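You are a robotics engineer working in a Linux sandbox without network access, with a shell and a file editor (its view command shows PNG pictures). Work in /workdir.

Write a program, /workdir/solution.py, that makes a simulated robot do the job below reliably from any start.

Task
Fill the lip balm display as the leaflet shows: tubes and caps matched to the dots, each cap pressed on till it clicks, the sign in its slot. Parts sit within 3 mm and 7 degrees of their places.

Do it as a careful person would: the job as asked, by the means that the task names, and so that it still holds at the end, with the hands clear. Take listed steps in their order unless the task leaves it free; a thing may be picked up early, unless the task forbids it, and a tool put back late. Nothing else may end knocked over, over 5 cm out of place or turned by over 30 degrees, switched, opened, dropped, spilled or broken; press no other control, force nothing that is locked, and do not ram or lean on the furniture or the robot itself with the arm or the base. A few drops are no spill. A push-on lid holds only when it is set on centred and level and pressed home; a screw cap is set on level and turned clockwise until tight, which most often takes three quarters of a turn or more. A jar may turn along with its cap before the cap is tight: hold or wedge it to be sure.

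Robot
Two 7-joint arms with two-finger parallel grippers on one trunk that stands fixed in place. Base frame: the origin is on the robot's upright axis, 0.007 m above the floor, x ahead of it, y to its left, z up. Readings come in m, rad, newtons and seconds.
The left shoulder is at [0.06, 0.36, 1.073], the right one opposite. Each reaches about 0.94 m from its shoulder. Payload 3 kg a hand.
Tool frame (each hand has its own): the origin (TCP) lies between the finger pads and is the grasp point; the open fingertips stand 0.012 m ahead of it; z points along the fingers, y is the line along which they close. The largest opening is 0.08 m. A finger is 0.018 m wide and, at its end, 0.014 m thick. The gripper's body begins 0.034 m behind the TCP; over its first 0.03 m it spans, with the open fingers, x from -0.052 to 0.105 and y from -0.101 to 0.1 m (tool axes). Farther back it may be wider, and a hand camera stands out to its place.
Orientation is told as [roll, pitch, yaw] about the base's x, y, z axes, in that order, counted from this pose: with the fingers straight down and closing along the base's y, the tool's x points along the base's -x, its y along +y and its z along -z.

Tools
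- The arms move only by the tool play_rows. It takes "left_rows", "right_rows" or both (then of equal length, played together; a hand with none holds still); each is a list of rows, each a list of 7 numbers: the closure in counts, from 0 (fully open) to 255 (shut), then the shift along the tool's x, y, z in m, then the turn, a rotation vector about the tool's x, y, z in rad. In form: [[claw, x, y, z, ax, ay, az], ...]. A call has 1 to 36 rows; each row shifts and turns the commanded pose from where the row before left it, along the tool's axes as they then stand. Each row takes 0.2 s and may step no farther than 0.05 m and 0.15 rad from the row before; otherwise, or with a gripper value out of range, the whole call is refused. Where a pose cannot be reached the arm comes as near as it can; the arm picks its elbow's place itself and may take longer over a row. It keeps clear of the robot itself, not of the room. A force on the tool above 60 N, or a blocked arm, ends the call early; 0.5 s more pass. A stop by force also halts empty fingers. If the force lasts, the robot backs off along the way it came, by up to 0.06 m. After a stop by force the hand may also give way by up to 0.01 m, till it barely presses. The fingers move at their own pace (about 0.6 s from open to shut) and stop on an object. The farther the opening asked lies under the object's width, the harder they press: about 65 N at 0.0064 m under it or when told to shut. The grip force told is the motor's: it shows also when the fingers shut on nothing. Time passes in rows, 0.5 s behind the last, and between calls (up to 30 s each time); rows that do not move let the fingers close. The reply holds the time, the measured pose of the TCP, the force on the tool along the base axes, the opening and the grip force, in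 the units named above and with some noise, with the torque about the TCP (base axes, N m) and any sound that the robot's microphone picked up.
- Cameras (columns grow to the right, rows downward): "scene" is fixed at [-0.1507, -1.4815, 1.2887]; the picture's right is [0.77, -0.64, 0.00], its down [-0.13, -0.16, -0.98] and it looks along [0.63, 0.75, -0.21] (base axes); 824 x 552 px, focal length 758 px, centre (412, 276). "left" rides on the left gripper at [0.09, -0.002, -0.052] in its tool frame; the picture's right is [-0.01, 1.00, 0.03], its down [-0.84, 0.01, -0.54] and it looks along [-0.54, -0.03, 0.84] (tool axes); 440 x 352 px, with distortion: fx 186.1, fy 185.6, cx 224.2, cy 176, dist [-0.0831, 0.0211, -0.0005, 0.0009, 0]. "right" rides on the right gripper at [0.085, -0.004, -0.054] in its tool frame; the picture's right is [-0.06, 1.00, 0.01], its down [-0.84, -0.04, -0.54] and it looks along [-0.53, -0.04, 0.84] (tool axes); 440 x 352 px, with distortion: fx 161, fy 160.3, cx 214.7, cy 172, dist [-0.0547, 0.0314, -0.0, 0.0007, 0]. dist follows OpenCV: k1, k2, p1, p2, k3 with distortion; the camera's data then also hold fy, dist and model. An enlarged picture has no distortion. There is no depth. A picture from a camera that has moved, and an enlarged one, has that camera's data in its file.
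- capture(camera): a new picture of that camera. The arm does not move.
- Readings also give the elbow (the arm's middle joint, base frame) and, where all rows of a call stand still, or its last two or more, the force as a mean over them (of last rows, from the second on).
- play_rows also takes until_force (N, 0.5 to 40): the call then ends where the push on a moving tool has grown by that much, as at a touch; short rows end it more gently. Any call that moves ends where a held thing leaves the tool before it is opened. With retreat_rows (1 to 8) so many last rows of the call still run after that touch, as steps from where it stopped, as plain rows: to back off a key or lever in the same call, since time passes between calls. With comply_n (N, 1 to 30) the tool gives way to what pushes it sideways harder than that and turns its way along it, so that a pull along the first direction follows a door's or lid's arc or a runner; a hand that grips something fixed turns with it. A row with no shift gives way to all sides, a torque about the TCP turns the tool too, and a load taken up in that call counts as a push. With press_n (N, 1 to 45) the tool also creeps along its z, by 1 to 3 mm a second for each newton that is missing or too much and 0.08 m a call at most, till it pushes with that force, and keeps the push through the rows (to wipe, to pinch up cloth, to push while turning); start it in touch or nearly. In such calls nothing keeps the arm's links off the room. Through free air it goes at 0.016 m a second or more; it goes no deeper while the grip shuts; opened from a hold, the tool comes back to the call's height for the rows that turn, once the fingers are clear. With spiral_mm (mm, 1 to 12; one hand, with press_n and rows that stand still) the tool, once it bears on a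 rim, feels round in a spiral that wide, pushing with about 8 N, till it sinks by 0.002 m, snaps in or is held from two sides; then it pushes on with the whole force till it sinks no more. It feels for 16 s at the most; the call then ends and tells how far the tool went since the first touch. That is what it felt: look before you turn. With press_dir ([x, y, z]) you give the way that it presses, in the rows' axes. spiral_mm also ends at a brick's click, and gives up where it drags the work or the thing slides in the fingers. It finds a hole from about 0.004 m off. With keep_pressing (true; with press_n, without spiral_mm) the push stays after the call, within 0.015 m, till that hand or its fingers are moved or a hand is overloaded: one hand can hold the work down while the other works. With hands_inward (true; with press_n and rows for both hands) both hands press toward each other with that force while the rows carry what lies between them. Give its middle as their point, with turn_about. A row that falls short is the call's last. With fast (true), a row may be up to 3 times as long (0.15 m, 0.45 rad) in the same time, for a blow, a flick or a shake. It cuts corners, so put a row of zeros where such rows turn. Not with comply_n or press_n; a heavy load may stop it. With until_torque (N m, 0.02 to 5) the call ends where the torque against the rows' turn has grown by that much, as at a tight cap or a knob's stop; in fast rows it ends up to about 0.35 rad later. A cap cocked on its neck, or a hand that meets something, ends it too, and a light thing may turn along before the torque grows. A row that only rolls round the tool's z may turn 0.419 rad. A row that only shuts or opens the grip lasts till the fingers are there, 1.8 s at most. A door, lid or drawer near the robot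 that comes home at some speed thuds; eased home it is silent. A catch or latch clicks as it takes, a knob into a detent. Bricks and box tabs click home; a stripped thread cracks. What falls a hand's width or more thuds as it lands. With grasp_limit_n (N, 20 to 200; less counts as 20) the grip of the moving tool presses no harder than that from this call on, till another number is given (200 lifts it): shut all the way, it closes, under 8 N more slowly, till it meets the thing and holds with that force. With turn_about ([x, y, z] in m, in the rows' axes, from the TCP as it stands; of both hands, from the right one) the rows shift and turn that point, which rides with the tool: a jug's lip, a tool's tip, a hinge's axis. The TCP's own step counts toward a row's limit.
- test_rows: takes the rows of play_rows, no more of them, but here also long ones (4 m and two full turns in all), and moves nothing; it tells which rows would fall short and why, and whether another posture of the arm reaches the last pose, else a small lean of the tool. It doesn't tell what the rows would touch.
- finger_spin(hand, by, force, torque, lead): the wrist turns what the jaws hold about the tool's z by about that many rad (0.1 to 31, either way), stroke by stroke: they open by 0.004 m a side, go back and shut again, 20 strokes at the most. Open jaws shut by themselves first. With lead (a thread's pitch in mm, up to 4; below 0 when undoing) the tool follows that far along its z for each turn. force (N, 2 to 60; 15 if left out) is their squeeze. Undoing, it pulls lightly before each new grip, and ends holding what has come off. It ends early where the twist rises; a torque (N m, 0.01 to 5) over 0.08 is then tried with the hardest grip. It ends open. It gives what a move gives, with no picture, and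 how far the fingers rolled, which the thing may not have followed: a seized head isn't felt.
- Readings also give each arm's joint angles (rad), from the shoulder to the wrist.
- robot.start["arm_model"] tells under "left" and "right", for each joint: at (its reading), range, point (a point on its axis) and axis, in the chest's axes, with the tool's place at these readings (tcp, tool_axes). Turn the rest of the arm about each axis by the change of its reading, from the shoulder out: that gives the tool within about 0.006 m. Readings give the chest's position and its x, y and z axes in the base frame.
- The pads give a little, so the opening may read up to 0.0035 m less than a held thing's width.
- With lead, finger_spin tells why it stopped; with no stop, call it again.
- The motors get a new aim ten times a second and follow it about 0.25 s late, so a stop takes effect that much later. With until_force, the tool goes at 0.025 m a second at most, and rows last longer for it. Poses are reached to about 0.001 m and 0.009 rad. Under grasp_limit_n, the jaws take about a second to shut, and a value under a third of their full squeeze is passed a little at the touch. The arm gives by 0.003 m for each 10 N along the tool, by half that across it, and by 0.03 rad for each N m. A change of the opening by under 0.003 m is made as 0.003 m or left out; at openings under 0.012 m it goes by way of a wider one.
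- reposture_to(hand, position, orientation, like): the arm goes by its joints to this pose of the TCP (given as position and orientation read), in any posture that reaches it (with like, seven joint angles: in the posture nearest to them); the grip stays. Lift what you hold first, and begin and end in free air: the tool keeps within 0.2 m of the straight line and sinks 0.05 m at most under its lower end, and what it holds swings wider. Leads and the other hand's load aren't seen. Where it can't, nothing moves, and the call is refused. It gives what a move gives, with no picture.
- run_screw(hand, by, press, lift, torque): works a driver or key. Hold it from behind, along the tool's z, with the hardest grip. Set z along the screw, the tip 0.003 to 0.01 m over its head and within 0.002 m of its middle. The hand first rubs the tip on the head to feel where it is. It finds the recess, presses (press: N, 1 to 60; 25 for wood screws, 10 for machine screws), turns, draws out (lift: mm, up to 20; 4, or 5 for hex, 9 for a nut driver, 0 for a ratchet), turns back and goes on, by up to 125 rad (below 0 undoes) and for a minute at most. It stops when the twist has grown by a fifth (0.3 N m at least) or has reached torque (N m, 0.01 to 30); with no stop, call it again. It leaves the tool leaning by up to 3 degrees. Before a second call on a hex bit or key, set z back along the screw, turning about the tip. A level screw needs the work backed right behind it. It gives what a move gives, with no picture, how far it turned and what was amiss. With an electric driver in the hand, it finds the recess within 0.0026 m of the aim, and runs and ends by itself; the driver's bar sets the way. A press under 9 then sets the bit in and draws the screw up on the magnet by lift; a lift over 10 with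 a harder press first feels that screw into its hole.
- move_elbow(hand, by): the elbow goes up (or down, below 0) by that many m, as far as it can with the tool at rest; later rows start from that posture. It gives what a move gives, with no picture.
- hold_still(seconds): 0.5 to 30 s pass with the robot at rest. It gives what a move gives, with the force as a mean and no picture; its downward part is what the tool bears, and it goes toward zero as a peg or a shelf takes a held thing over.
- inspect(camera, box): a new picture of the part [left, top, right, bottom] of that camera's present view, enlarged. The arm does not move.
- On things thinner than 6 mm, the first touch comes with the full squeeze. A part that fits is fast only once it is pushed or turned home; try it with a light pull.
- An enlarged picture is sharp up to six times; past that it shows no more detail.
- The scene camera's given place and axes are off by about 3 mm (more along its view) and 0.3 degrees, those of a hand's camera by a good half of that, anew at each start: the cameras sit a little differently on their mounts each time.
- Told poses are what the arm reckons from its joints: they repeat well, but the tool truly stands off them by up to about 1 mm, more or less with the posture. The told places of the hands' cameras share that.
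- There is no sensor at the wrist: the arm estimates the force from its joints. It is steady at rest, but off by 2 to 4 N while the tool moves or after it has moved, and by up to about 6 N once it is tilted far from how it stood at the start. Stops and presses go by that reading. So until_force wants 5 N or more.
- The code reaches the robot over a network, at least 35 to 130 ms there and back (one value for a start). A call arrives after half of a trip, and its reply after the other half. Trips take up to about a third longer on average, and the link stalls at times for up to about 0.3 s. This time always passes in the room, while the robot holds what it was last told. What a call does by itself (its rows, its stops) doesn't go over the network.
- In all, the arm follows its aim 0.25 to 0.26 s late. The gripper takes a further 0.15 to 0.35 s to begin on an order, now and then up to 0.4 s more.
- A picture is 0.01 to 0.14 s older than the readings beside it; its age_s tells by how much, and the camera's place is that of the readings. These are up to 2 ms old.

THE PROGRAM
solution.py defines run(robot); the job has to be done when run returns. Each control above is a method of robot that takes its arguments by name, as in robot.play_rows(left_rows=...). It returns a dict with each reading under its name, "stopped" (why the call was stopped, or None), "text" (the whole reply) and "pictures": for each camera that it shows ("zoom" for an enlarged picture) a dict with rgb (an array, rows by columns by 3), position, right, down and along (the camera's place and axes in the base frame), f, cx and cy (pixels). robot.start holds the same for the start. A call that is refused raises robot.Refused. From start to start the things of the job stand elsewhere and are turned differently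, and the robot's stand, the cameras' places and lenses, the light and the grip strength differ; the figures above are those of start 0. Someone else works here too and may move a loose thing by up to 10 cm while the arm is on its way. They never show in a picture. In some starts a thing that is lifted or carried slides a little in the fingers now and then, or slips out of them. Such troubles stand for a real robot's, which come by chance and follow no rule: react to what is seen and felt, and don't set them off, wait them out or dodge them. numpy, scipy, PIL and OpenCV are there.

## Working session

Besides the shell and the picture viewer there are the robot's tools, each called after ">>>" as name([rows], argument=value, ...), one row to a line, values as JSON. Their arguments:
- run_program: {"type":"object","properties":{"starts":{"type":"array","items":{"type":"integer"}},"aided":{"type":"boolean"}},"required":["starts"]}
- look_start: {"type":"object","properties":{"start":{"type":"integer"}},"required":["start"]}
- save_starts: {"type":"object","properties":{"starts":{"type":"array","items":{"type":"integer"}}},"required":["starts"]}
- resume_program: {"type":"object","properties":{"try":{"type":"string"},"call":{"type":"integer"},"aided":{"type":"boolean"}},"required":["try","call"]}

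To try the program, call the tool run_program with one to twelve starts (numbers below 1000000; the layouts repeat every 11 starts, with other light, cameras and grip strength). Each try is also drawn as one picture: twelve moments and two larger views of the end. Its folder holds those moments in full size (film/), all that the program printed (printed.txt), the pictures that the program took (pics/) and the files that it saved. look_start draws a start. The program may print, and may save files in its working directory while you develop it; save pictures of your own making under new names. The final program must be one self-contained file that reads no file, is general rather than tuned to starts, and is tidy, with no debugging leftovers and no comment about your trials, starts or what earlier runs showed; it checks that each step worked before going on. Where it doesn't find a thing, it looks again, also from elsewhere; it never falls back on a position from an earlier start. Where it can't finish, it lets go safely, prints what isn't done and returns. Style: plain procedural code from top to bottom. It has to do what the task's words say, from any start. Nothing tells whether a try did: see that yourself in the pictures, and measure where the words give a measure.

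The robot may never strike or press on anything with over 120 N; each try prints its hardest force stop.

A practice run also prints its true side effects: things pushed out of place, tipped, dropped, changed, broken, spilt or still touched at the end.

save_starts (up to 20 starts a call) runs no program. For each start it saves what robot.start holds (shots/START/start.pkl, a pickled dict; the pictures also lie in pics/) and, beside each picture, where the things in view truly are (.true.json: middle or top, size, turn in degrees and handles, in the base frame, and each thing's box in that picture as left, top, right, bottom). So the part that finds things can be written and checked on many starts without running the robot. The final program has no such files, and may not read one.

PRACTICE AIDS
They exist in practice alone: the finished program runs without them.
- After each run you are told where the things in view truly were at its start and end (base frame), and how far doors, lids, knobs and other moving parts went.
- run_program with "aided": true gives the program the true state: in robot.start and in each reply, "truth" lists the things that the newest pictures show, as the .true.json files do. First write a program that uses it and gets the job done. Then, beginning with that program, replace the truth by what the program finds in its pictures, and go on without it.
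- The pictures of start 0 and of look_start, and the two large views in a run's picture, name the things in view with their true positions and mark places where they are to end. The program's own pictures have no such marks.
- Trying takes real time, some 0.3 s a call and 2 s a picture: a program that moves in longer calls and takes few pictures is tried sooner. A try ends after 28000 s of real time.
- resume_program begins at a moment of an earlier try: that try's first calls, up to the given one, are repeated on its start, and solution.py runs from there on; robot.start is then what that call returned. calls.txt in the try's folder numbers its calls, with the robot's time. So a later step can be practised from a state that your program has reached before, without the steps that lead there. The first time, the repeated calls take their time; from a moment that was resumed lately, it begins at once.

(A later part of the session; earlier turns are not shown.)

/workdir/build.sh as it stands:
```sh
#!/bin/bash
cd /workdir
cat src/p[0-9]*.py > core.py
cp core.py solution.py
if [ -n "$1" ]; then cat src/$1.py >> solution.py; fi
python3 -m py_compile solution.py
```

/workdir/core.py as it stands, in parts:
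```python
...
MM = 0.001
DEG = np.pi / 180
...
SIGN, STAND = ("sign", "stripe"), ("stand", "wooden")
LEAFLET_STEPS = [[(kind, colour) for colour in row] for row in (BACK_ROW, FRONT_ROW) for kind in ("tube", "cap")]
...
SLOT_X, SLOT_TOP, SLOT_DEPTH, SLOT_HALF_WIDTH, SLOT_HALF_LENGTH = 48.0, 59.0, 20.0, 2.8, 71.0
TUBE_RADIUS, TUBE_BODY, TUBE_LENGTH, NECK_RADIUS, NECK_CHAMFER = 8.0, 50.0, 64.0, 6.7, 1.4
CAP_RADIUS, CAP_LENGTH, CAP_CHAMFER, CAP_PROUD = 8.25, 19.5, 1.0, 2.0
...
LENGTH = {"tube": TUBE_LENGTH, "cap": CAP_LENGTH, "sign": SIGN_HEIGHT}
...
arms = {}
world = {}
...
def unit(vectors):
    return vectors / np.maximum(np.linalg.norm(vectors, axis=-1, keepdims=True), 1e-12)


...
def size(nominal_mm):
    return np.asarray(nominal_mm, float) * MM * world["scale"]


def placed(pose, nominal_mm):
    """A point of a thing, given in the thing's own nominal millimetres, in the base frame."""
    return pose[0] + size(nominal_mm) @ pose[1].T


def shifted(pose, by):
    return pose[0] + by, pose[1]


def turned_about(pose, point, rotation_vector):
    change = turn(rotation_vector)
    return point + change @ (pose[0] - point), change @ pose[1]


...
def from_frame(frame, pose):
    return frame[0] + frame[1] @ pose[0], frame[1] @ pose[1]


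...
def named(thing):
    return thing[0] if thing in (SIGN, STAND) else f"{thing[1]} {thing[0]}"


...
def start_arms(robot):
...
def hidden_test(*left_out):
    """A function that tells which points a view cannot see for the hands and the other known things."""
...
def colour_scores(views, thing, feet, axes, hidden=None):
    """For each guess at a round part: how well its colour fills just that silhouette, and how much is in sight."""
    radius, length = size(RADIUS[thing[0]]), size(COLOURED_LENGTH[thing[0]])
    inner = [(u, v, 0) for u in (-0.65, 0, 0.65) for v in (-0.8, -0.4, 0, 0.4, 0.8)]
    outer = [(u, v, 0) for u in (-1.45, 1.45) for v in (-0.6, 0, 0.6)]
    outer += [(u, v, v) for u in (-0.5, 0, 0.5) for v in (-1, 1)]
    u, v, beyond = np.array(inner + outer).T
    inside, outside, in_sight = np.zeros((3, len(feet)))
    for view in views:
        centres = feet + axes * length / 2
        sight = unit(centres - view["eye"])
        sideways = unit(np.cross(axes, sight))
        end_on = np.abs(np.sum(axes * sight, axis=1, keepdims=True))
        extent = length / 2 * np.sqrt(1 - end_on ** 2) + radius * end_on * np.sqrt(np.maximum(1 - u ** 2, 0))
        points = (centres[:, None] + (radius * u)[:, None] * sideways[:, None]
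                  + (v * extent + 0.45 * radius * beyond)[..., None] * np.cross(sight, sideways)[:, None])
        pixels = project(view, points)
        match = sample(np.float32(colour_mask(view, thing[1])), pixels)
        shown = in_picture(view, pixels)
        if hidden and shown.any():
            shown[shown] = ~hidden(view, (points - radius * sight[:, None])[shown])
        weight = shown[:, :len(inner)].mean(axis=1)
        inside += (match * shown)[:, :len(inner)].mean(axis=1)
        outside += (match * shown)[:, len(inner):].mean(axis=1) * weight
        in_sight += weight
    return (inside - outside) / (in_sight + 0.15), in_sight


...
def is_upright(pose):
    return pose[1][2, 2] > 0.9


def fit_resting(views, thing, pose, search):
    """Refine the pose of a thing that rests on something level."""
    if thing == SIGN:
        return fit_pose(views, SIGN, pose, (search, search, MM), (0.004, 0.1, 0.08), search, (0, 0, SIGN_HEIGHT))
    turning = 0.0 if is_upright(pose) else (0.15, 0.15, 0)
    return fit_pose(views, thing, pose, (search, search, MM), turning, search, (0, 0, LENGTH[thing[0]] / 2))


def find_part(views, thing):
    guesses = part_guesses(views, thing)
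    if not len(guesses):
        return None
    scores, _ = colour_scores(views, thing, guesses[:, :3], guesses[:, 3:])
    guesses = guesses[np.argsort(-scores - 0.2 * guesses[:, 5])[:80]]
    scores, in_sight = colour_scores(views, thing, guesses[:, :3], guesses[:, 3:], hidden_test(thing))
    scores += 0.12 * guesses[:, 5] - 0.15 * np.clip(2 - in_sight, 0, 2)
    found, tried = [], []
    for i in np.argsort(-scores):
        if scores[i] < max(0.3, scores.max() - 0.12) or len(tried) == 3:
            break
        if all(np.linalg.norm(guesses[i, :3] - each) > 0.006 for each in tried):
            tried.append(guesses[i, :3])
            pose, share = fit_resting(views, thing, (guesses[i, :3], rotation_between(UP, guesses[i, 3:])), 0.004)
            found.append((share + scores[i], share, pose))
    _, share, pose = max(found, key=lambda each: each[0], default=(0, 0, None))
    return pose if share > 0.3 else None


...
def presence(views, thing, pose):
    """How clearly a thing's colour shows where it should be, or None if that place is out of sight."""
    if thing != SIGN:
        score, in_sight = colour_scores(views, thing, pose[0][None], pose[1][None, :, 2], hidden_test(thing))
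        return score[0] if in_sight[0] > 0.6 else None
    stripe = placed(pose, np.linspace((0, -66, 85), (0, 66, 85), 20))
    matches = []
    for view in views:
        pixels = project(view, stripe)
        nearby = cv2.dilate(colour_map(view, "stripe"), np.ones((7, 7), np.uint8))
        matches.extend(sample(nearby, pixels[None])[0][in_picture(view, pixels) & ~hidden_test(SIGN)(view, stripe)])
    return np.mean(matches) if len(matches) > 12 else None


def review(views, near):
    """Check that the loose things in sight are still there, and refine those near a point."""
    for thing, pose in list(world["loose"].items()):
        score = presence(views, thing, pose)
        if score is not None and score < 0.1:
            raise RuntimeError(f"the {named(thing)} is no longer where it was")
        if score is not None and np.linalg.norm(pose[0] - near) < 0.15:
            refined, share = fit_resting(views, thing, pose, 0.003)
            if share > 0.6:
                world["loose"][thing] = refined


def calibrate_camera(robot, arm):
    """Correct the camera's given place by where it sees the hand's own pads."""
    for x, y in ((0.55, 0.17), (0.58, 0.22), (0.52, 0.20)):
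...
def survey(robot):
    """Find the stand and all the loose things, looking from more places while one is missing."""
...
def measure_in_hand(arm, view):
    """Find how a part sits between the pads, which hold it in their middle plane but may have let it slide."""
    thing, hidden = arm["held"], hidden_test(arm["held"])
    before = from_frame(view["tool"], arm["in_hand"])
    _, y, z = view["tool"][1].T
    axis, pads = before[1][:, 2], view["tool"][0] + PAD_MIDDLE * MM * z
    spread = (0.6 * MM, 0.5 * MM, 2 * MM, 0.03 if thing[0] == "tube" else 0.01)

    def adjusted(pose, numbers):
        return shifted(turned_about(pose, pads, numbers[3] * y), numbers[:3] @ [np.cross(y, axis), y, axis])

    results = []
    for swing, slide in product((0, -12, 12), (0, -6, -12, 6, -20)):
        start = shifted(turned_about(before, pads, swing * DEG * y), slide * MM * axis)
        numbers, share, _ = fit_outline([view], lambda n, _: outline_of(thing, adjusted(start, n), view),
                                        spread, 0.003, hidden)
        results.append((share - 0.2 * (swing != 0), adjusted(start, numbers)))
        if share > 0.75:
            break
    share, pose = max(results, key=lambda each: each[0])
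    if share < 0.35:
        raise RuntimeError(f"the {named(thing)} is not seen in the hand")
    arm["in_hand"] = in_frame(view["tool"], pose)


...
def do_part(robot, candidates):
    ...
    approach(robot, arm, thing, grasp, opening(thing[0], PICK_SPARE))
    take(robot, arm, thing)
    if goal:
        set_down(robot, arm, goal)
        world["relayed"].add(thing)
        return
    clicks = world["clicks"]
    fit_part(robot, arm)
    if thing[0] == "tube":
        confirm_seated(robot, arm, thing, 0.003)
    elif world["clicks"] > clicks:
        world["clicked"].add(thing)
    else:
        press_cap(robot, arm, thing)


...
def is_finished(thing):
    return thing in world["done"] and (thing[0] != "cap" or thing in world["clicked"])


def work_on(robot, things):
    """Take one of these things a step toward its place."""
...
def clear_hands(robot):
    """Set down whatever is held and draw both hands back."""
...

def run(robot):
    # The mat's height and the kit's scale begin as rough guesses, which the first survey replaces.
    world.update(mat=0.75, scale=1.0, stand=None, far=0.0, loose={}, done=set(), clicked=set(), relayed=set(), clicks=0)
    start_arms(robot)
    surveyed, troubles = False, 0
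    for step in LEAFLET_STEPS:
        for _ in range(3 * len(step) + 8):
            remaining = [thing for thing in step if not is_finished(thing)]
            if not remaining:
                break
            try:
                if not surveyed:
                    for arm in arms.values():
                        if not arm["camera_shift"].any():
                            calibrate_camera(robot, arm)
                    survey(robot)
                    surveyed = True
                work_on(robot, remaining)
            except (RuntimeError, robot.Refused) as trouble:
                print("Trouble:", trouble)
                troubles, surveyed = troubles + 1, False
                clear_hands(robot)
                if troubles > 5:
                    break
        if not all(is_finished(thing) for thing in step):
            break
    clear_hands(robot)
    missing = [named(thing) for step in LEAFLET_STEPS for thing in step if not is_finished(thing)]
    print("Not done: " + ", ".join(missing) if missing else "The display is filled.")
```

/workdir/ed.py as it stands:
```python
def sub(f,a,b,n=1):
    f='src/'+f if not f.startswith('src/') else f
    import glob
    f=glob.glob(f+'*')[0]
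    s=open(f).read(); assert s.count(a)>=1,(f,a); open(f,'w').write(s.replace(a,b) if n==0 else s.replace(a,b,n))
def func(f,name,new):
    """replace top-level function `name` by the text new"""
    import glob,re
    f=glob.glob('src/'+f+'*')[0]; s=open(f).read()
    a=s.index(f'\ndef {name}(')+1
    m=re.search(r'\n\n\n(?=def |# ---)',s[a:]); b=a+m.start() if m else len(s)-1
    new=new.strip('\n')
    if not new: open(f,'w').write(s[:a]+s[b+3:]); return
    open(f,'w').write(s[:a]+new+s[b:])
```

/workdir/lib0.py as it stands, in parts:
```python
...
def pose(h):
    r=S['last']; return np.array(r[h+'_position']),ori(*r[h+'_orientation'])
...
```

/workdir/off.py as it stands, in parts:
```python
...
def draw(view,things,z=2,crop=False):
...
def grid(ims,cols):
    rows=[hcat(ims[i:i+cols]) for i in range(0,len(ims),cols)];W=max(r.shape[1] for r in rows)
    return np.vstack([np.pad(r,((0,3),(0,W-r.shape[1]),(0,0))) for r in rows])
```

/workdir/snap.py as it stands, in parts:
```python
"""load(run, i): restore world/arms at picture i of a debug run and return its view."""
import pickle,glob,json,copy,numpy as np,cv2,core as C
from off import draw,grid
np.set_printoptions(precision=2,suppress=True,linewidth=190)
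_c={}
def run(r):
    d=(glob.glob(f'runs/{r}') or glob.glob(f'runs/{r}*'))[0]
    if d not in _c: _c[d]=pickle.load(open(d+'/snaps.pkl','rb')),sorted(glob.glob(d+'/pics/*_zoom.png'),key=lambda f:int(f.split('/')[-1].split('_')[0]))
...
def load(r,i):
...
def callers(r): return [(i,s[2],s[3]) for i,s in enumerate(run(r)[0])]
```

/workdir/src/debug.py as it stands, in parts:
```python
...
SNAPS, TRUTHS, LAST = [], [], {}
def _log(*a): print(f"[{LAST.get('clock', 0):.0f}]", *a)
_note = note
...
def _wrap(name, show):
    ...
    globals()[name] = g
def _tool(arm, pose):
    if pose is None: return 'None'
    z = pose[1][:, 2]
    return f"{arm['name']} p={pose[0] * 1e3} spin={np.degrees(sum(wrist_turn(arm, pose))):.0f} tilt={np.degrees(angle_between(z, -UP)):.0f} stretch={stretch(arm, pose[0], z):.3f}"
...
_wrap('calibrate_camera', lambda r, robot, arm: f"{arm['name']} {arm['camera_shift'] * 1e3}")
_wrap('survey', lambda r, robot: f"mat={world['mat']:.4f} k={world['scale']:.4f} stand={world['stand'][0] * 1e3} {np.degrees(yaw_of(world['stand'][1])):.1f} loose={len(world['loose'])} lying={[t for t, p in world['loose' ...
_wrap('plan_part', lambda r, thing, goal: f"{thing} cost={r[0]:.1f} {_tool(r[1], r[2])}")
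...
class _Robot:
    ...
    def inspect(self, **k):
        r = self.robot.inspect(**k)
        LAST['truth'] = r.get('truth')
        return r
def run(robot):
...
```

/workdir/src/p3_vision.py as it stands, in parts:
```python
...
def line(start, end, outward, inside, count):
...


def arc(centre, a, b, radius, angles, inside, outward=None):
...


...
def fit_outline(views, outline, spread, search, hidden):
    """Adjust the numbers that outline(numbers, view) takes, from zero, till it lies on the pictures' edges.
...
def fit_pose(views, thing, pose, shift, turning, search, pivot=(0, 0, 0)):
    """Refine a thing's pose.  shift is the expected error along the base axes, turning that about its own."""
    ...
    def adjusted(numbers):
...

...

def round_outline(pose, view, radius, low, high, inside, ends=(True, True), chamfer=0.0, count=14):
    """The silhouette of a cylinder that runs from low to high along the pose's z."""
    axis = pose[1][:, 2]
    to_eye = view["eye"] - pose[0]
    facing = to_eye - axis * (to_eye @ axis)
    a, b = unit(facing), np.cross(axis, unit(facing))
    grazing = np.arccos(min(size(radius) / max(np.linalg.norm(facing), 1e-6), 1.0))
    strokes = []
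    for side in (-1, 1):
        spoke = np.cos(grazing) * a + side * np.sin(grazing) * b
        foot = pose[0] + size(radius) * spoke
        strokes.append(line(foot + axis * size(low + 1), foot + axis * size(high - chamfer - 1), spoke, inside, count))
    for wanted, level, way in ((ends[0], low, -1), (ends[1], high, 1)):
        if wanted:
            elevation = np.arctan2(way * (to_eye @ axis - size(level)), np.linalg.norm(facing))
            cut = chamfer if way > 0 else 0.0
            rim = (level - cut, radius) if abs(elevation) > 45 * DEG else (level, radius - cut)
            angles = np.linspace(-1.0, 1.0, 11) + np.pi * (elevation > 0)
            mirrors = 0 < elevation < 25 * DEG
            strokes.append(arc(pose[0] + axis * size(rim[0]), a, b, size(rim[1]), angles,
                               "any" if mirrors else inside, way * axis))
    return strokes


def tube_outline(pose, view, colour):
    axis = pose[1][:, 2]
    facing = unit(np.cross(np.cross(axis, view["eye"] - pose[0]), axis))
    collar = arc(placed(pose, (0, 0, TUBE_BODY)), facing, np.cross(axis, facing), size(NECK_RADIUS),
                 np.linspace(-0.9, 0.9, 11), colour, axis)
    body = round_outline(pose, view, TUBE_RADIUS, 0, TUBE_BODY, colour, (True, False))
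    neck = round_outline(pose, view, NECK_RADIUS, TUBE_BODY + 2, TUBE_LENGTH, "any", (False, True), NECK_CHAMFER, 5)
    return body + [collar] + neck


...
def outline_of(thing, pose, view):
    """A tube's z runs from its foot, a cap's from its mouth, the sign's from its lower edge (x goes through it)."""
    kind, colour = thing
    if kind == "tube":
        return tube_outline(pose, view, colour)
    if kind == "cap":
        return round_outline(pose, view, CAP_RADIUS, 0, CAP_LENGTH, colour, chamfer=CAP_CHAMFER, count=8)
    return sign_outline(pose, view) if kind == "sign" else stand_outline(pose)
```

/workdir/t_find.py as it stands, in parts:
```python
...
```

View /workdir/v/a.png

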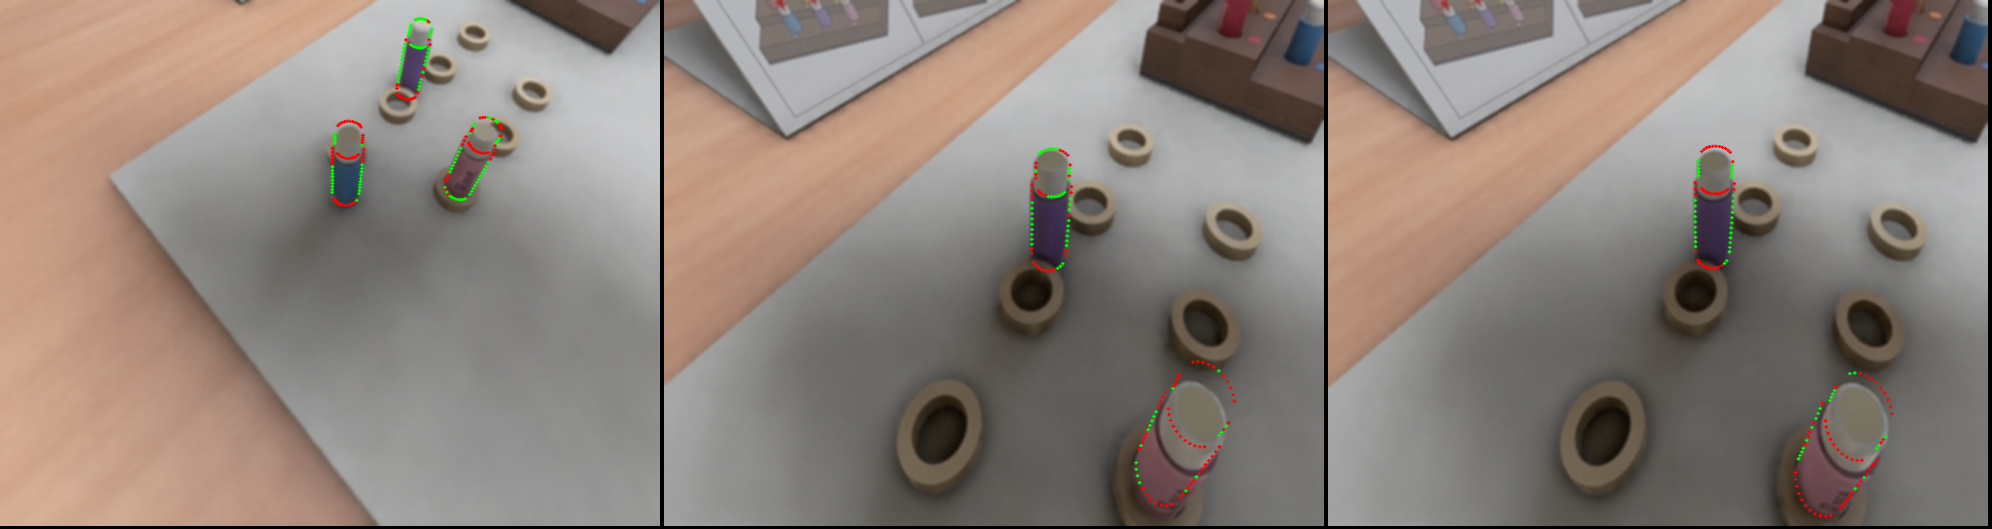

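```bash
cd /workdir && ./build.sh && cat > t_hand.py <<'EOF'
from snap import *
import sys
r=sys.argv[1]
S,F=run(r); TR=pickle.load(open(glob.glob(f'runs/{r}*')[0]+'/truths.pkl','rb'))
def tr(i,th,c):
    T=TR[i]; T=T['things'] if isinstance(T,dict) else T
    T=[t for t in T if th[0] in t['name']]
    return (c-min(T,key=lambda t:np.linalg.norm(c-t['centre']))['centre'])*1e3
for i,n,c in callers(r):
    if c=='approach>look_at':
        v=load(r,i); th=S[i+1][1][n]['held']
        if not th or th[0]!='tube': continue
        out=[]
        for sz in (0.0001,0.001,0.005):
            p,sh=C.fit_pose([v],th,C.world['loose'][th],(0.005,0.005,sz),0,0.005)
            out.append((tr(i,th,C.placed(p,(0,0,32))),round(sh,2)))
        print(i,n,th[1],'standing',*[f'{a} {b}' for a,b in out],'eye dist',round(np.linalg.norm(v['eye']-C.placed(p,(0,0,32))),3))
    if c=='fit_part>look_at':
        v=load(r,i); arm=v['arm']; th=arm['held']
        if th[0]!='tube': continue
        b=C.from_frame(v['tool'],arm['in_hand'])
        p,sh=C.fit_pose([v],th,b,0.003,0,0.003)
        print(i,n,th[1],'in hand shift (tool)',(p[0]-b[0])@v['tool'][1]*1e3,round(sh,2),'err before',tr(i,th,C.placed(b,(0,0,32))),'after',tr(i,th,C.placed(p,(0,0,32))))
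    if c=='line_up>look_at' and S[i-1][3]!=c:
        v=load(r,i); out=[]
        for sz in (0.0001,0.001,0.005):
            p,sh=C.fit_pose([v],C.STAND,C.world['stand'],(0.004,0.004,sz),(0,0,0.04),0.004); out.append(f'{p[0]*1e3} {sh:.2f}')
        print(i,n,'    stand',*out)
EOF
python3 t_hand.py 009
```

```text
16 left red standing [-0.53  1.95 -0.17] 0.79 [-0.69  2.15 -0.04] 0.77 [-0.7   2.16 -0.03] 0.77 eye dist 0.127
17 left red in hand shift (tool) [-2.29 -0.04  0.78] 0.85 err before [-1.36  0.63 -0.09] after [ 0.9  -0.24 -0.24]
18 left     stand [786.07 -38.1  758.73] 0.97 [785.96 -37.96 758.91] 0.98 [785.96 -37.95 758.92] 0.98
21 left orange standing [-1.09 -0.6  -0.22] 0.9 [-1.05 -0.55 -0.24] 0.9 [-1.05 -0.55 -0.25] 0.9 eye dist 0.127
22 left orange in hand shift (tool) [-1.69 -0.48  0.31] 0.91 err before [-0.3   2.17 -0.04] after [0.14 0.46 0.24]
23 left     stand [786.55 -37.3  758.23] 0.99 [786.51 -37.1  758.48] 0.99 [786.51 -37.08 758.49] 0.99
27 right yellow standing [ 1.67  0.19 -1.71] 0.68 [ 1.07 -0.1  -1.  ] 0.73 [ 1.06 -0.1  -0.99] 0.73 eye dist 0.119
28 right yellow in hand shift (tool) [ 0.11  0.2  -0.67] 0.95 err before [ 1.41 -0.16 -1.36] after [ 0.98 -0.25 -0.8 ]
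29 right     stand [786.92 -40.06 757.82] 0.98 [786.86 -40.11 757.92] 0.98 [786.86 -40.11 757.92] 0.98
32 left green standing [-0.05 -0.22 -1.14] 0.86 [-0.59  0.48 -0.84] 0.8 [-0.1  -0.14 -1.  ] 0.87 eye dist 0.124
33 left green in hand shift (tool) [-1.28 -0.51 -0.11] 0.78 err before [ 0.36  1.43 -0.28] after [0.48 0.21 0.35]
34 left     stand [786.41 -37.19 758.17] 0.98 [786.43 -37.24 758.07] 0.98 [786.44 -37.24 758.06] 0.98
39 right     stand [786.76 -40.17 758.15] 1.00 [786.74 -40.18 758.2 ] 1.00 [786.74 -40.18 758.2 ] 1.00
45 right     stand [786.93 -40.05 757.96] 1.00 [786.92 -40.05 758.  ] 1.00 [786.92 -40.05 758.  ] 1.00
51 right     stand [787.58 -40.23 757.96] 0.98 [787.56 -40.28 758.03] 0.98 [787.56 -40.28 758.04] 0.98
57 right     stand [787.2  -40.23 758.14] 0.98 [787.24 -40.07 757.97] 0.98 [787.24 -40.06 757.96] 0.98
61 left blue standing [ 0.29  0.75 -0.86] 0.76 [-0.97  2.33  0.19] 0.9 [-0.99  2.35  0.22] 0.9 eye dist 0.132
62 left blue in hand shift (tool) [-1.32 -0.24  0.7 ] 0.94 err before [-1.58  0.26  0.89] after [-0.23 -0.23  0.41]
63 left     stand [786.21 -38.66 758.77] 0.98 [786.04 -38.52 758.95] 0.98 [786.03 -38.51 758.96] 0.97
```

```bash
cd /workdir && python3 - <<'EOF'
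from snap import *
ims=[]
for i in (16,17,21,22,27,28,32,33,61,62):
    v=load('009',i); arm=v['arm']; S,F=run('009')
    th=arm['held'] or S[i+1][1][arm['name']]['held']
    b=C.from_frame(v['tool'],arm['in_hand']) if arm['held'] else C.world['loose'][th]
    p,sh=C.fit_pose([v],th,b,0.003,0,0.003)
    im=draw(v,{th:p},z=4,crop=True); ims.append(cv2.resize(im,None,fx=800/im.shape[0],fy=800/im.shape[0],interpolation=cv2.INTER_AREA))
cv2.imwrite('v/a.png',grid(ims,10))
EOF
```

```text
(no output)
```

View /workdir/v/a.png

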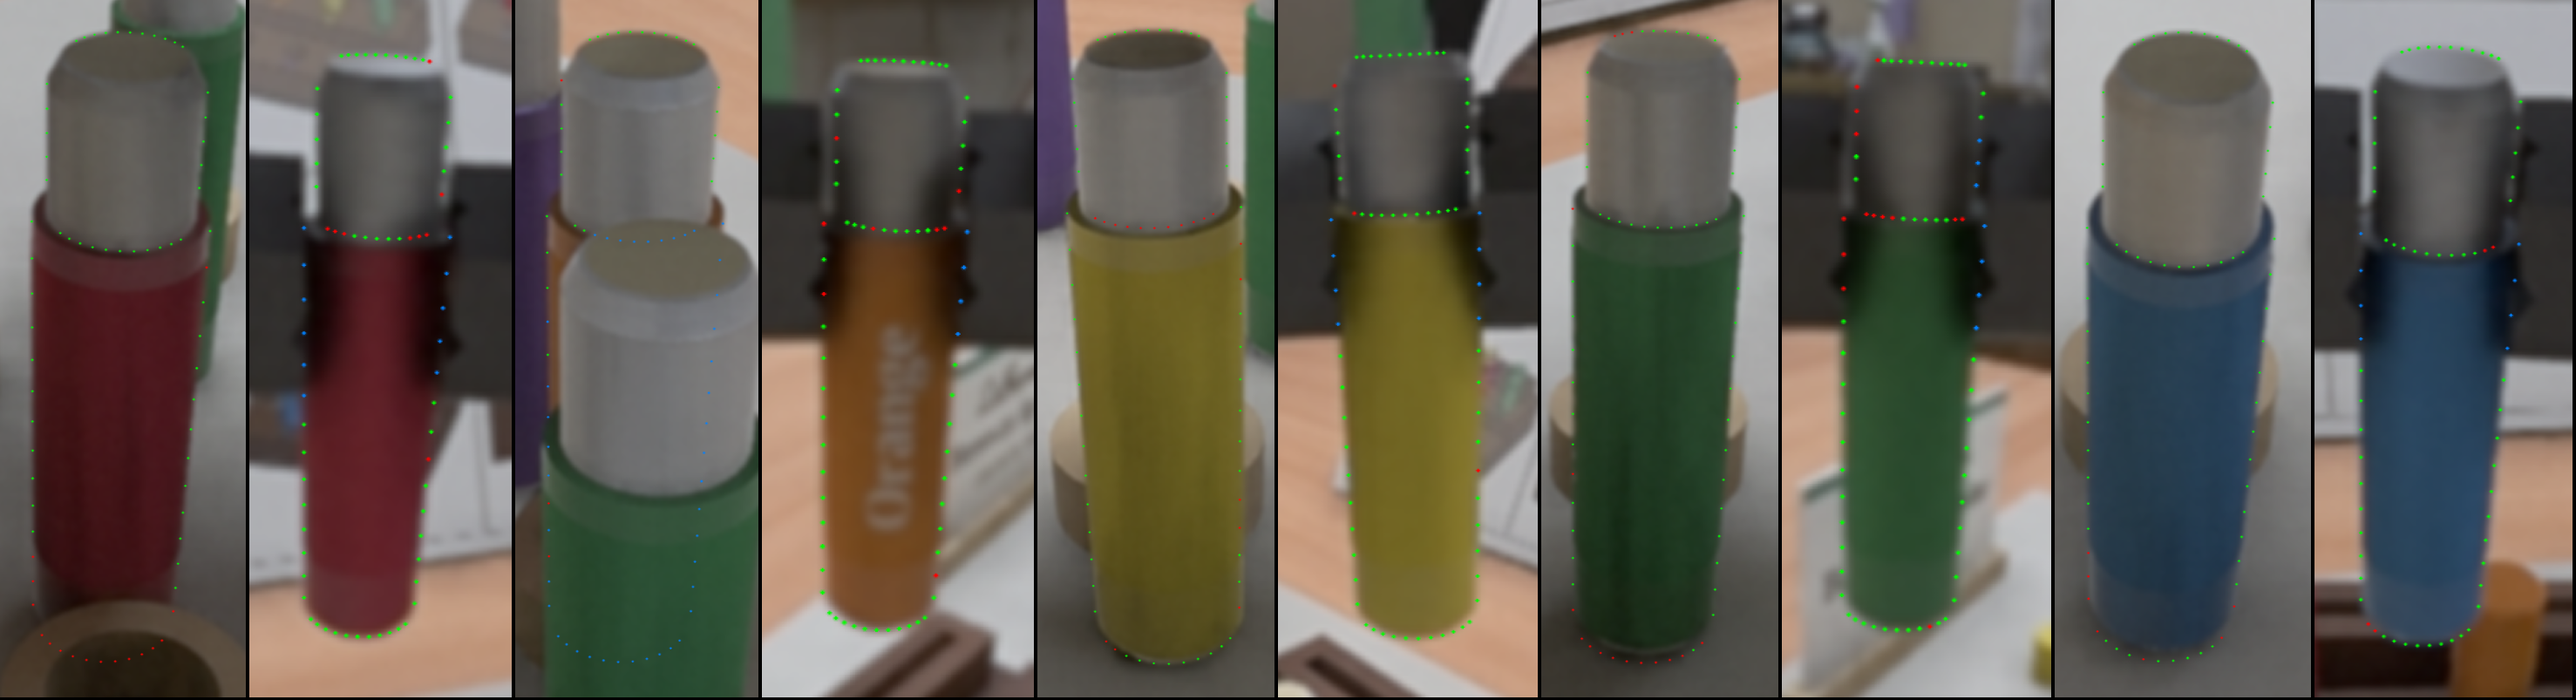

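```bash
cd /workdir && python3 - <<'EOF'
from ed import *
func('p3','round_outline','''
def round_outline(pose, view, radius, low, high, inside, chamfers, count):
    """The silhouette of a cylinder that runs from low to high along the pose's z.

    chamfers tells how much each end's rim is cut back, or None to leave that end out.
    """
    axis = pose[1][:, 2]
    to_eye = view["eye"] - pose[0]
    facing = to_eye - axis * (to_eye @ axis)
    a, b = unit(facing), np.cross(axis, unit(facing))
    grazing = np.arccos(min(size(radius) / max(np.linalg.norm(facing), 1e-6), 1.0))
    strokes = []
    for side in (-1, 1):
        spoke = np.cos(grazing) * a + side * np.sin(grazing) * b
        foot = pose[0] + size(radius) * spoke
        strokes.append(line(foot + axis * size(low + 2), foot + axis * size(high - 2.5), spoke, inside, count))
    for cut, level, way in zip(chamfers, (low, high), (-1, 1)):
        if cut is not None:
            elevation = np.arctan2(way * (to_eye @ axis - size(level)), np.linalg.norm(facing))
            rim = (level - way * cut, radius) if abs(elevation) > 45 * DEG else (level, radius - cut)
            angles = np.linspace(-1.0, 1.0, 11) + np.pi * (elevation > 0)
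            mirrors = 0 < elevation < 25 * DEG
            strokes.append(arc(pose[0] + axis * size(rim[0]), a, b, size(rim[1]), angles,
                               "any" if mirrors else inside, way * axis))
    return strokes
''')
sub('p3','''colour, (True, False))''','''colour, (FOOT_CHAMFER, None), 14)''')
sub('p3','''"any", (False, True), NECK_CHAMFER, 5)''','''"any", (None, NECK_CHAMFER), 5)''')
sub('p3','''colour, chamfer=CAP_CHAMFER, count=8)''','''colour, (0, CAP_CHAMFER), 8)''')
sub('p1','''TUBE_RADIUS, TUBE_BODY, TUBE_LENGTH, NECK_RADIUS, NECK_CHAMFER = 8.0, 50.0, 64.0, 6.7, 1.4''','''TUBE_RADIUS, TUBE_BODY, TUBE_LENGTH, FOOT_CHAMFER, NECK_RADIUS, NECK_CHAMFER = 8.05, 50.0, 64.0, 1.0, 6.7, 1.4''')
EOF
./build.sh; python3 t_hand.py 009 | grep -v stand\ 
```

```text
16 left red standing [-0.51  1.93 -0.18] 0.8 [-0.55  1.98 -0.15] 0.79 [-0.56  1.98 -0.14] 0.79 eye dist 0.127
17 left red in hand shift (tool) [-1.22 -0.    0.38] 0.85 err before [-1.36  0.63 -0.09] after [-0.16  0.18 -0.14]
21 left orange standing [-1.08 -0.59 -0.22] 0.92 [-1.01 -0.52 -0.26] 0.92 [-1.   -0.5  -0.27] 0.92 eye dist 0.127
22 left orange in hand shift (tool) [-0.89 -0.43  0.02] 0.92 err before [-0.3   2.17 -0.04] after [-0.25  1.22  0.25]
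27 right yellow standing [ 0.9  -0.24 -1.69] 0.7 [-0.09 -0.67 -0.69] 0.94 [-0.13 -0.68 -0.65] 0.94 eye dist 0.118
28 right yellow in hand shift (tool) [ 0.96  0.16 -1.08] 0.95 err before [ 1.41 -0.16 -1.36] after [ 0.29 -0.89 -0.79]
32 left green standing [-0.02 -0.31 -1.13] 0.89 [-0.06 -0.25 -0.96] 0.8 [-0.06 -0.24 -0.95] 0.79 eye dist 0.124
33 left green in hand shift (tool) [-0.71 -0.47 -0.35] 0.75 err before [ 0.36  1.43 -0.28] after [0.2  0.76 0.33]
61 left blue standing [-0.06  1.14 -0.87] 0.89 [-0.26  1.41 -0.4 ] 0.94 [-0.32  1.49 -0.35] 0.93 eye dist 0.133
62 left blue in hand shift (tool) [-0.3  -0.2   0.22] 0.95 err before [-1.58  0.26  0.89] after [-1.29  0.    0.71]
```

```bash
cd /workdir && python3 - <<'EOF'
from ed import *
sub('p6','''    spread = (0.6 * MM, 0.5 * MM, 2 * MM, 0.03 if thing[0] == "tube" else 0.01)
''','')
sub('p6','''    for swing, slide in product((0, -12, 12), (0, -6, -12, 6, -20)):
        start = shifted(turned_about(before, pads, swing * DEG * y), slide * MM * axis)
        numbers, share, _ = fit_outline([view], lambda n, _: outline_of(thing, adjusted(start, n), view),
                                        spread, 0.003, hidden)''','''    for swing, slide in product((0, -8, 8, -20, 20), (0, -6, -12, 6, -20)):
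        start = shifted(turned_about(before, pads, swing * DEG * y), slide * MM * axis)
        numbers, share, _ = fit_outline([view], lambda n, _: outline_of(thing, adjusted(start, n), view),
                                        (0.6 * MM, 0.5 * MM, 2 * MM, 0.08 if swing else 0.004), 0.003, hidden)''')
sub('p4','''    """For each guess at a round part: how well its colour fills just that silhouette, and how much is in sight."""''','''    """For each guess at a round part: how much of its colour lies inside and around it, and how much is in sight."""''')
sub('p4','''        weight = shown[:, :len(inner)].mean(axis=1)
''','''        shown &= (thing[0] == "cap") | (end_on < 0.92)
        weight = shown[:, :len(inner)].mean(axis=1)
''')
sub('p4','''    return (inside - outside) / (in_sight + 0.15), in_sight''','''    return inside / (in_sight + 0.15), outside / (in_sight + 0.15), in_sight''')
sub('p4','''    scores, _ = colour_scores(views, thing, guesses[:, :3], guesses[:, 3:])
    guesses = guesses[np.argsort(-scores - 0.2 * guesses[:, 5])[:80]]
    scores, in_sight = colour_scores(views, thing, guesses[:, :3], guesses[:, 3:], hidden_test(thing))
    scores += 0.12 * guesses[:, 5] - 0.15 * np.clip(2 - in_sight, 0, 2)''','''    inside, around, _ = colour_scores(views, thing, guesses[:, :3], guesses[:, 3:])
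    guesses = guesses[np.argsort(around - inside - 0.2 * guesses[:, 5])[:80]]
    inside, around, in_sight = colour_scores(views, thing, guesses[:, :3], guesses[:, 3:], hidden_test(thing))
    scores = inside - around + 0.12 * guesses[:, 5] - 0.15 * np.clip(2 - in_sight, 0, 2)''')
sub('p4','''        score, in_sight = colour_scores(views, thing, pose[0][None], pose[1][None, :, 2], hidden_test(thing))
        return score[0] if in_sight[0] > 0.6 else None''','''        inside, _, in_sight = colour_scores(views, thing, pose[0][None], pose[1][None, :, 2], hidden_test(thing))
        return inside[0] if in_sight[0] > 0.6 else None''')
func('p4','review','''
def review(views, near):
    """Check that the loose things in sight are still there, and refine those near a point."""
    for thing, pose in list(world["loose"].items()):
        score = presence(views, thing, pose)
        if score is None or score > 0.12 and np.linalg.norm(pose[0] - near) > 0.15:
            continue
        refined, share = fit_resting(views, thing, pose, 0.003)
        if share > 0.6:
            world["loose"][thing] = refined
        elif score <= 0.12 and world["missed"].count(thing) < 2:
            world["missed"].append(thing)
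            raise RuntimeError(f"the {named(thing)} is no longer where it was")
''')
func('p6','run','''
def run(robot):
    # The mat's height and the kit's scale begin as rough guesses, which the first survey replaces.
    world.update(mat=0.75, scale=1.0, stand=None, far=0.0, clicks=0,
                 loose={}, done=set(), clicked=set(), relayed=set(), missed=[])
    start_arms(robot)
    surveyed = False
    for step in LEAFLET_STEPS:
        tries = {count: 0 for count in range(len(step) + 1)}
        while remaining := [thing for thing in step if not is_finished(thing)]:
            tries[len(remaining)] += 1
            if tries[len(remaining)] > 7:
                break
            try:
                if not surveyed:
                    for arm in arms.values():
                        if not arm["camera_shift"].any():
                            calibrate_camera(robot, arm)
                    survey(robot)
                    surveyed = True
                work_on(robot, remaining)
            except (RuntimeError, robot.Refused) as trouble:
                print("Trouble:", trouble)
                surveyed = False
                clear_hands(robot)
        if remaining:
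            break
    clear_hands(robot)
    missing = [named(thing) for step in LEAFLET_STEPS for thing in step if not is_finished(thing)]
    print("Not done: " + ", ".join(missing) if missing else "The display is filled.")
''')
EOF
./build.sh && python3 t_find.py && ./build.sh debug
```

```text
    ('tube', 'blue') [-13.75  -1.86  -0.31] [0. 0. 1.]
0 True False 14 k 1.0059 mat -0.31 [-2.06  0.7 ] -0.1 max 13.9 2.5
2 True False 14 k 1.0034 mat -0.38 [-0.81 -0.55] -0.3 max 2.0 2.9
    ('tube', 'yellow') [-2.1  -1.7   1.62] [0. 0. 1.]
    ('tube', 'green') [  65.59 -310.94    1.84] [0. 0. 1.]
    ('tube', 'blue') [-1.83 -1.59  0.82] [0. 0. 1.]
    ('tube', 'purple') [-2.38 -1.47  1.25] [0. 0. 1.]
    ('tube', 'pink') [-2.98 -2.84  0.83] [0. 0. 1.]
    ('cap', 'green') [-16.61 417.36   0.6 ] [0. 0. 1.]
    ('cap', 'blue') [-2.29 -0.66  1.67] [0. 0. 1.]
3 True False 13 k 1.0027 mat 0.65 [-0.79 -0.59] 0.2 max 417.7 2.4
    ('tube', 'green') [-2.73 -0.94  2.99] [0. 0. 1.]
    ('tube', 'purple') [-2.67 -0.67  2.49] [0. 0. 1.]
    ('cap', 'red') [-1.58 -0.02  2.68] [0. 0. 1.]
    ('cap', 'orange') [-1.3   1.14  2.81] [0. 0. 1.]
    ('cap', 'yellow') [-1.25  0.76  2.53] [0. 0. 1.]
    ('cap', 'green') [-1.74  0.02  2.75] [0. 0. 1.]
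    ('cap', 'blue') [-1.07  0.94  2.64] [0. 0. 1.]
    ('cap', 'purple') [-1.74  1.03  2.63] [0. 0. 1.]
    ('cap', 'pink') [-1.25  0.55  2.61] [0. 0. 1.]
4 True False 14 k 0.9913 mat 2.91 [-1.11  0.37] 0.5 max 4.2 2.4
    ('tube', 'purple') [ 7.53  3.06 -1.7 ] [0. 0. 1.]
    ('cap', 'yellow') [ 0.09 -1.34 -2.13] [0. 0. 1.]
    ('cap', 'purple') [ 0.19 -1.82 -2.01] [0. 0. 1.]
5 True False 14 k 1.0037 mat -1.91 [-0.88 -0.23] -0.2 max 8.3 2.5
    ('tube', 'orange') [ -57.33 -457.97   -0.64] [0. 0. 1.]
    ('tube', 'green') [   1.66 -318.37   -0.95] [0. 0. 1.]
    ('cap', 'orange') [ 144.85 -323.23   -1.72] [ 0.97 -0.24 -0.07]
    ('cap', 'green') [ 13.37 324.29  -0.04] [0. 0. 1.]
6 True True 15 k 1.0005 mat -0.49 [-1.19  0.45] -0.1 max 461.5 3.3
    ('tube', 'red') [-2.14 -2.86  2.22] [0. 0. 1.]
    ('tube', 'orange') [-15.21  -4.96   2.17] [0. 0. 1.]
    ('tube', 'yellow') [ -82.83 -322.58    2.2 ] [0. 0. 1.]
    ('tube', 'green') [-14.31  -6.9    2.27] [0. 0. 1.]
    ('tube', 'blue') [-2.47 -2.47  2.12] [0. 0. 1.]
    ('tube', 'purple') [-0.66 -2.18  2.76] [0. 0. 1.]
    ('tube', 'pink') [ -44.98 -361.09    2.26] [0. 0. 1.]
    ('cap', 'red') [-2.87  0.63  1.62] [0. 0. 1.]
    ('cap', 'orange') [-2.51  0.71  1.7 ] [0. 0. 1.]
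    ('cap', 'yellow') [ 28.31 417.57   1.92] [0. 0. 1.]
    ('cap', 'green') [-2.9   0.13  1.58] [0. 0. 1.]
    ('cap', 'blue') [-2.76 -0.52  1.56] [0. 0. 1.]
    ('cap', 'purple') [-2.76 -0.85  1.37] [0. 0. 1.]
    ('cap', 'pink') [ 26.05 460.99   1.67] [0. 0. 1.]
7 True False 14 k 0.9932 mat 2.32 [-2.7  -1.18] 0.1 max 461.7 3.0
    ('tube', 'orange') [-3.02 -0.12  0.22] [0. 0. 1.]
    ('tube', 'yellow') [-3.44  0.18  0.48] [0. 0. 1.]
    ('tube', 'green') [-13.37  -3.4    0.72] [0. 0. 1.]
    ('tube', 'purple') [-3.57 -0.46  0.47] [0. 0. 1.]
    ('tube', 'pink') [-2.98 -0.57  0.42] [0. 0. 1.]
    ('cap', 'yellow') [-2.57  1.15  1.12] [0. 0. 1.]
    ('cap', 'green') [-2.08  0.87  1.14] [0. 0. 1.]
8 True False 14 k 0.9957 mat 1.35 [-2.69  0.46] -0.0 max 13.8 2.4
9 True False 14 k 1.0065 mat -1.31 [-0.11  0.4 ] 0.3 max 2.3 2.4
    ('tube', 'red') [-2.31 -1.51 -0.82] [0. 0. 1.]
    ('tube', 'orange') [-13.58  -7.89  -0.96] [0. 0. 1.]
    ('tube', 'green') [-2.46 -1.19 -0.81] [0. 0. 1.]
    ('tube', 'purple') [-2.28 -1.5  -0.48] [0. 0. 1.]
    ('cap', 'purple') [-2.61 -1.58  0.62] [0. 0. 1.]
10 True False 14 k 1.0028 mat -1.57 [-1.3  -0.54] 0.2 max 15.7 2.9
    ('tube', 'red') [-3.84 -0.93  2.06] [0. 0. 1.]
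    ('tube', 'green') [-1.18 -0.92  2.42] [0. 0. 1.]
    ('tube', 'blue') [-4.2  -1.97  1.93] [0. 0. 1.]
    ('tube', 'purple') [-4.   -1.19  2.1 ] [0. 0. 1.]
    ('tube', 'pink') [-3.6  -0.87  2.45] [0. 0. 1.]
    ('cap', 'red') [-1.1   1.19  2.32] [0. 0. 1.]
    ('cap', 'orange') [-1.3   0.26  2.47] [0. 0. 1.]
    ('cap', 'yellow') [-1.47  0.87  2.48] [0. 0. 1.]
    ('cap', 'green') [-2.25  0.88  2.5 ] [0. 0. 1.]
    ('cap', 'blue') [-1.4   0.43  2.37] [0. 0. 1.]
    ('cap', 'purple') [-0.98  0.67  2.39] [0. 0. 1.]
    ('cap', 'pink') [-2.3   1.09  2.53] [0. 0. 1.]
12 True False 13 k 0.988 mat 3.56 [-1.17  0.23] 0.0 max 5.0 2.7
    ('cap', 'yellow') [-2.93 -0.38 -0.6 ] [0. 0. 1.]
    ('cap', 'green') [-2.56  0.27 -0.42] [0. 0. 1.]
    ('cap', 'purple') [-2.95 -0.22 -0.77] [0. 0. 1.]
16 True False 14 k 0.9989 mat -0.65 [-1.13 -0.04] -0.6 max 3.1 2.1
```

```bash
cd /workdir && cp core.py v/core_new.py && sed '/DEBUG (not part/,$d' runs/007_start1/solution.py > core.py && python3 t_find.py | grep -v "^    "; cp v/core_new.py core.py
```

```text
0 True False 14 k 1.0059 mat -0.31 [-2.06  0.7 ] -0.1 max 13.8 2.4
2 True False 14 k 1.0034 mat -0.38 [-0.81 -0.55] -0.3 max 2.0 2.9
3 True False 14 k 1.0027 mat 0.65 [-0.79 -0.59] 0.2 max 4.2 2.4
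4 True False 14 k 0.9913 mat 2.91 [-1.11  0.37] 0.5 max 3.9 2.3
5 True False 14 k 1.0037 mat -1.91 [-0.88 -0.23] -0.2 max 9.3 2.3
6 True False 14 k 1.0005 mat -0.49 [-1.19  0.45] -0.1 max 460.9 3.0
7 True False 14 k 0.9932 mat 2.32 [-2.7  -1.18] 0.1 max 461.9 2.7
8 True False 14 k 0.9957 mat 1.35 [-2.69  0.46] -0.0 max 13.9 2.2
9 True False 14 k 1.0065 mat -1.31 [-0.11  0.4 ] 0.3 max 2.4 2.3
10 True False 14 k 1.0028 mat -1.57 [-1.3  -0.54] 0.2 max 15.8 2.8
12 True False 14 k 0.988 mat 3.56 [-1.17  0.23] 0.0 max 5.1 2.6
16 True False 14 k 0.9989 mat -0.65 [-1.13 -0.04] -0.6 max 8.2 2.0
```

```bash
cd /workdir && python3 - <<'EOF'
from ed import *
sub('p4','''        shown &= (thing[0] == "cap") | (end_on < 0.92)
''','')
sub('p4','''    if thing != SIGN:
        inside, _,''','''    if thing[0] == "tube":
        # Seen from its end, a tube hides behind its white neck.
        views = [view for view in views if unit(view["eye"] - pose[0]) @ pose[1][:, 2] < 0.92]
    if thing != SIGN:
        inside, _,''')
s=open('src/debug.py').read()
s=s.replace("def _tool(arm, pose):",'''def _survey_errors():
    T = LAST.get('all', {})
    out = []
    for th, p in world['loose'].items():
        c = placed(p, (0, 0, LENGTH[th[0]] / 2))
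        ts = [np.array(t['centre']) for t in T.values() if th[0] in t['name']]
        if ts:
            e = min(np.linalg.norm(c - t) for t in ts)
            if e > 0.003: out.append((th, round(e * 1e3, 1)))
    return out
def _tool(arm, pose):''')
s=s.replace("""if not is_upright(p)]}")""","""if not is_upright(p)]} errors={_survey_errors()}")""")
s=s.replace("""        LAST['truth'] = r.get('truth')
""","""        LAST['truth'] = T = r.get('truth')
        if T:
            for t in (T['things'] if isinstance(T, dict) else T): LAST.setdefault('all', {})[t['name'], tuple(t['centre'])] = t
""")
s=s.replace("_wrap('survey',","""_survey = survey
def survey(robot):
    LAST['all'] = {}
    _survey(robot)
_wrap('survey',""")
# keep the printed tail short: full log goes to a file
s=s.replace("""def _log(*a): print(f"[{LAST.get('clock', 0):.0f}]", *a)""","""LOG = open('log.txt', 'w')
_print = print
def _log(*a): _print(f"[{LAST.get('clock', 0):.0f}]", *a, file=LOG, flush=True)
def print(*a):
    _log(*a); _print(f"[{LAST.get('clock', 0):.0f}]", *a)""")
open('src/debug.py','w').write(s)
EOF
./build.sh debug
```

```text
(no output)
```

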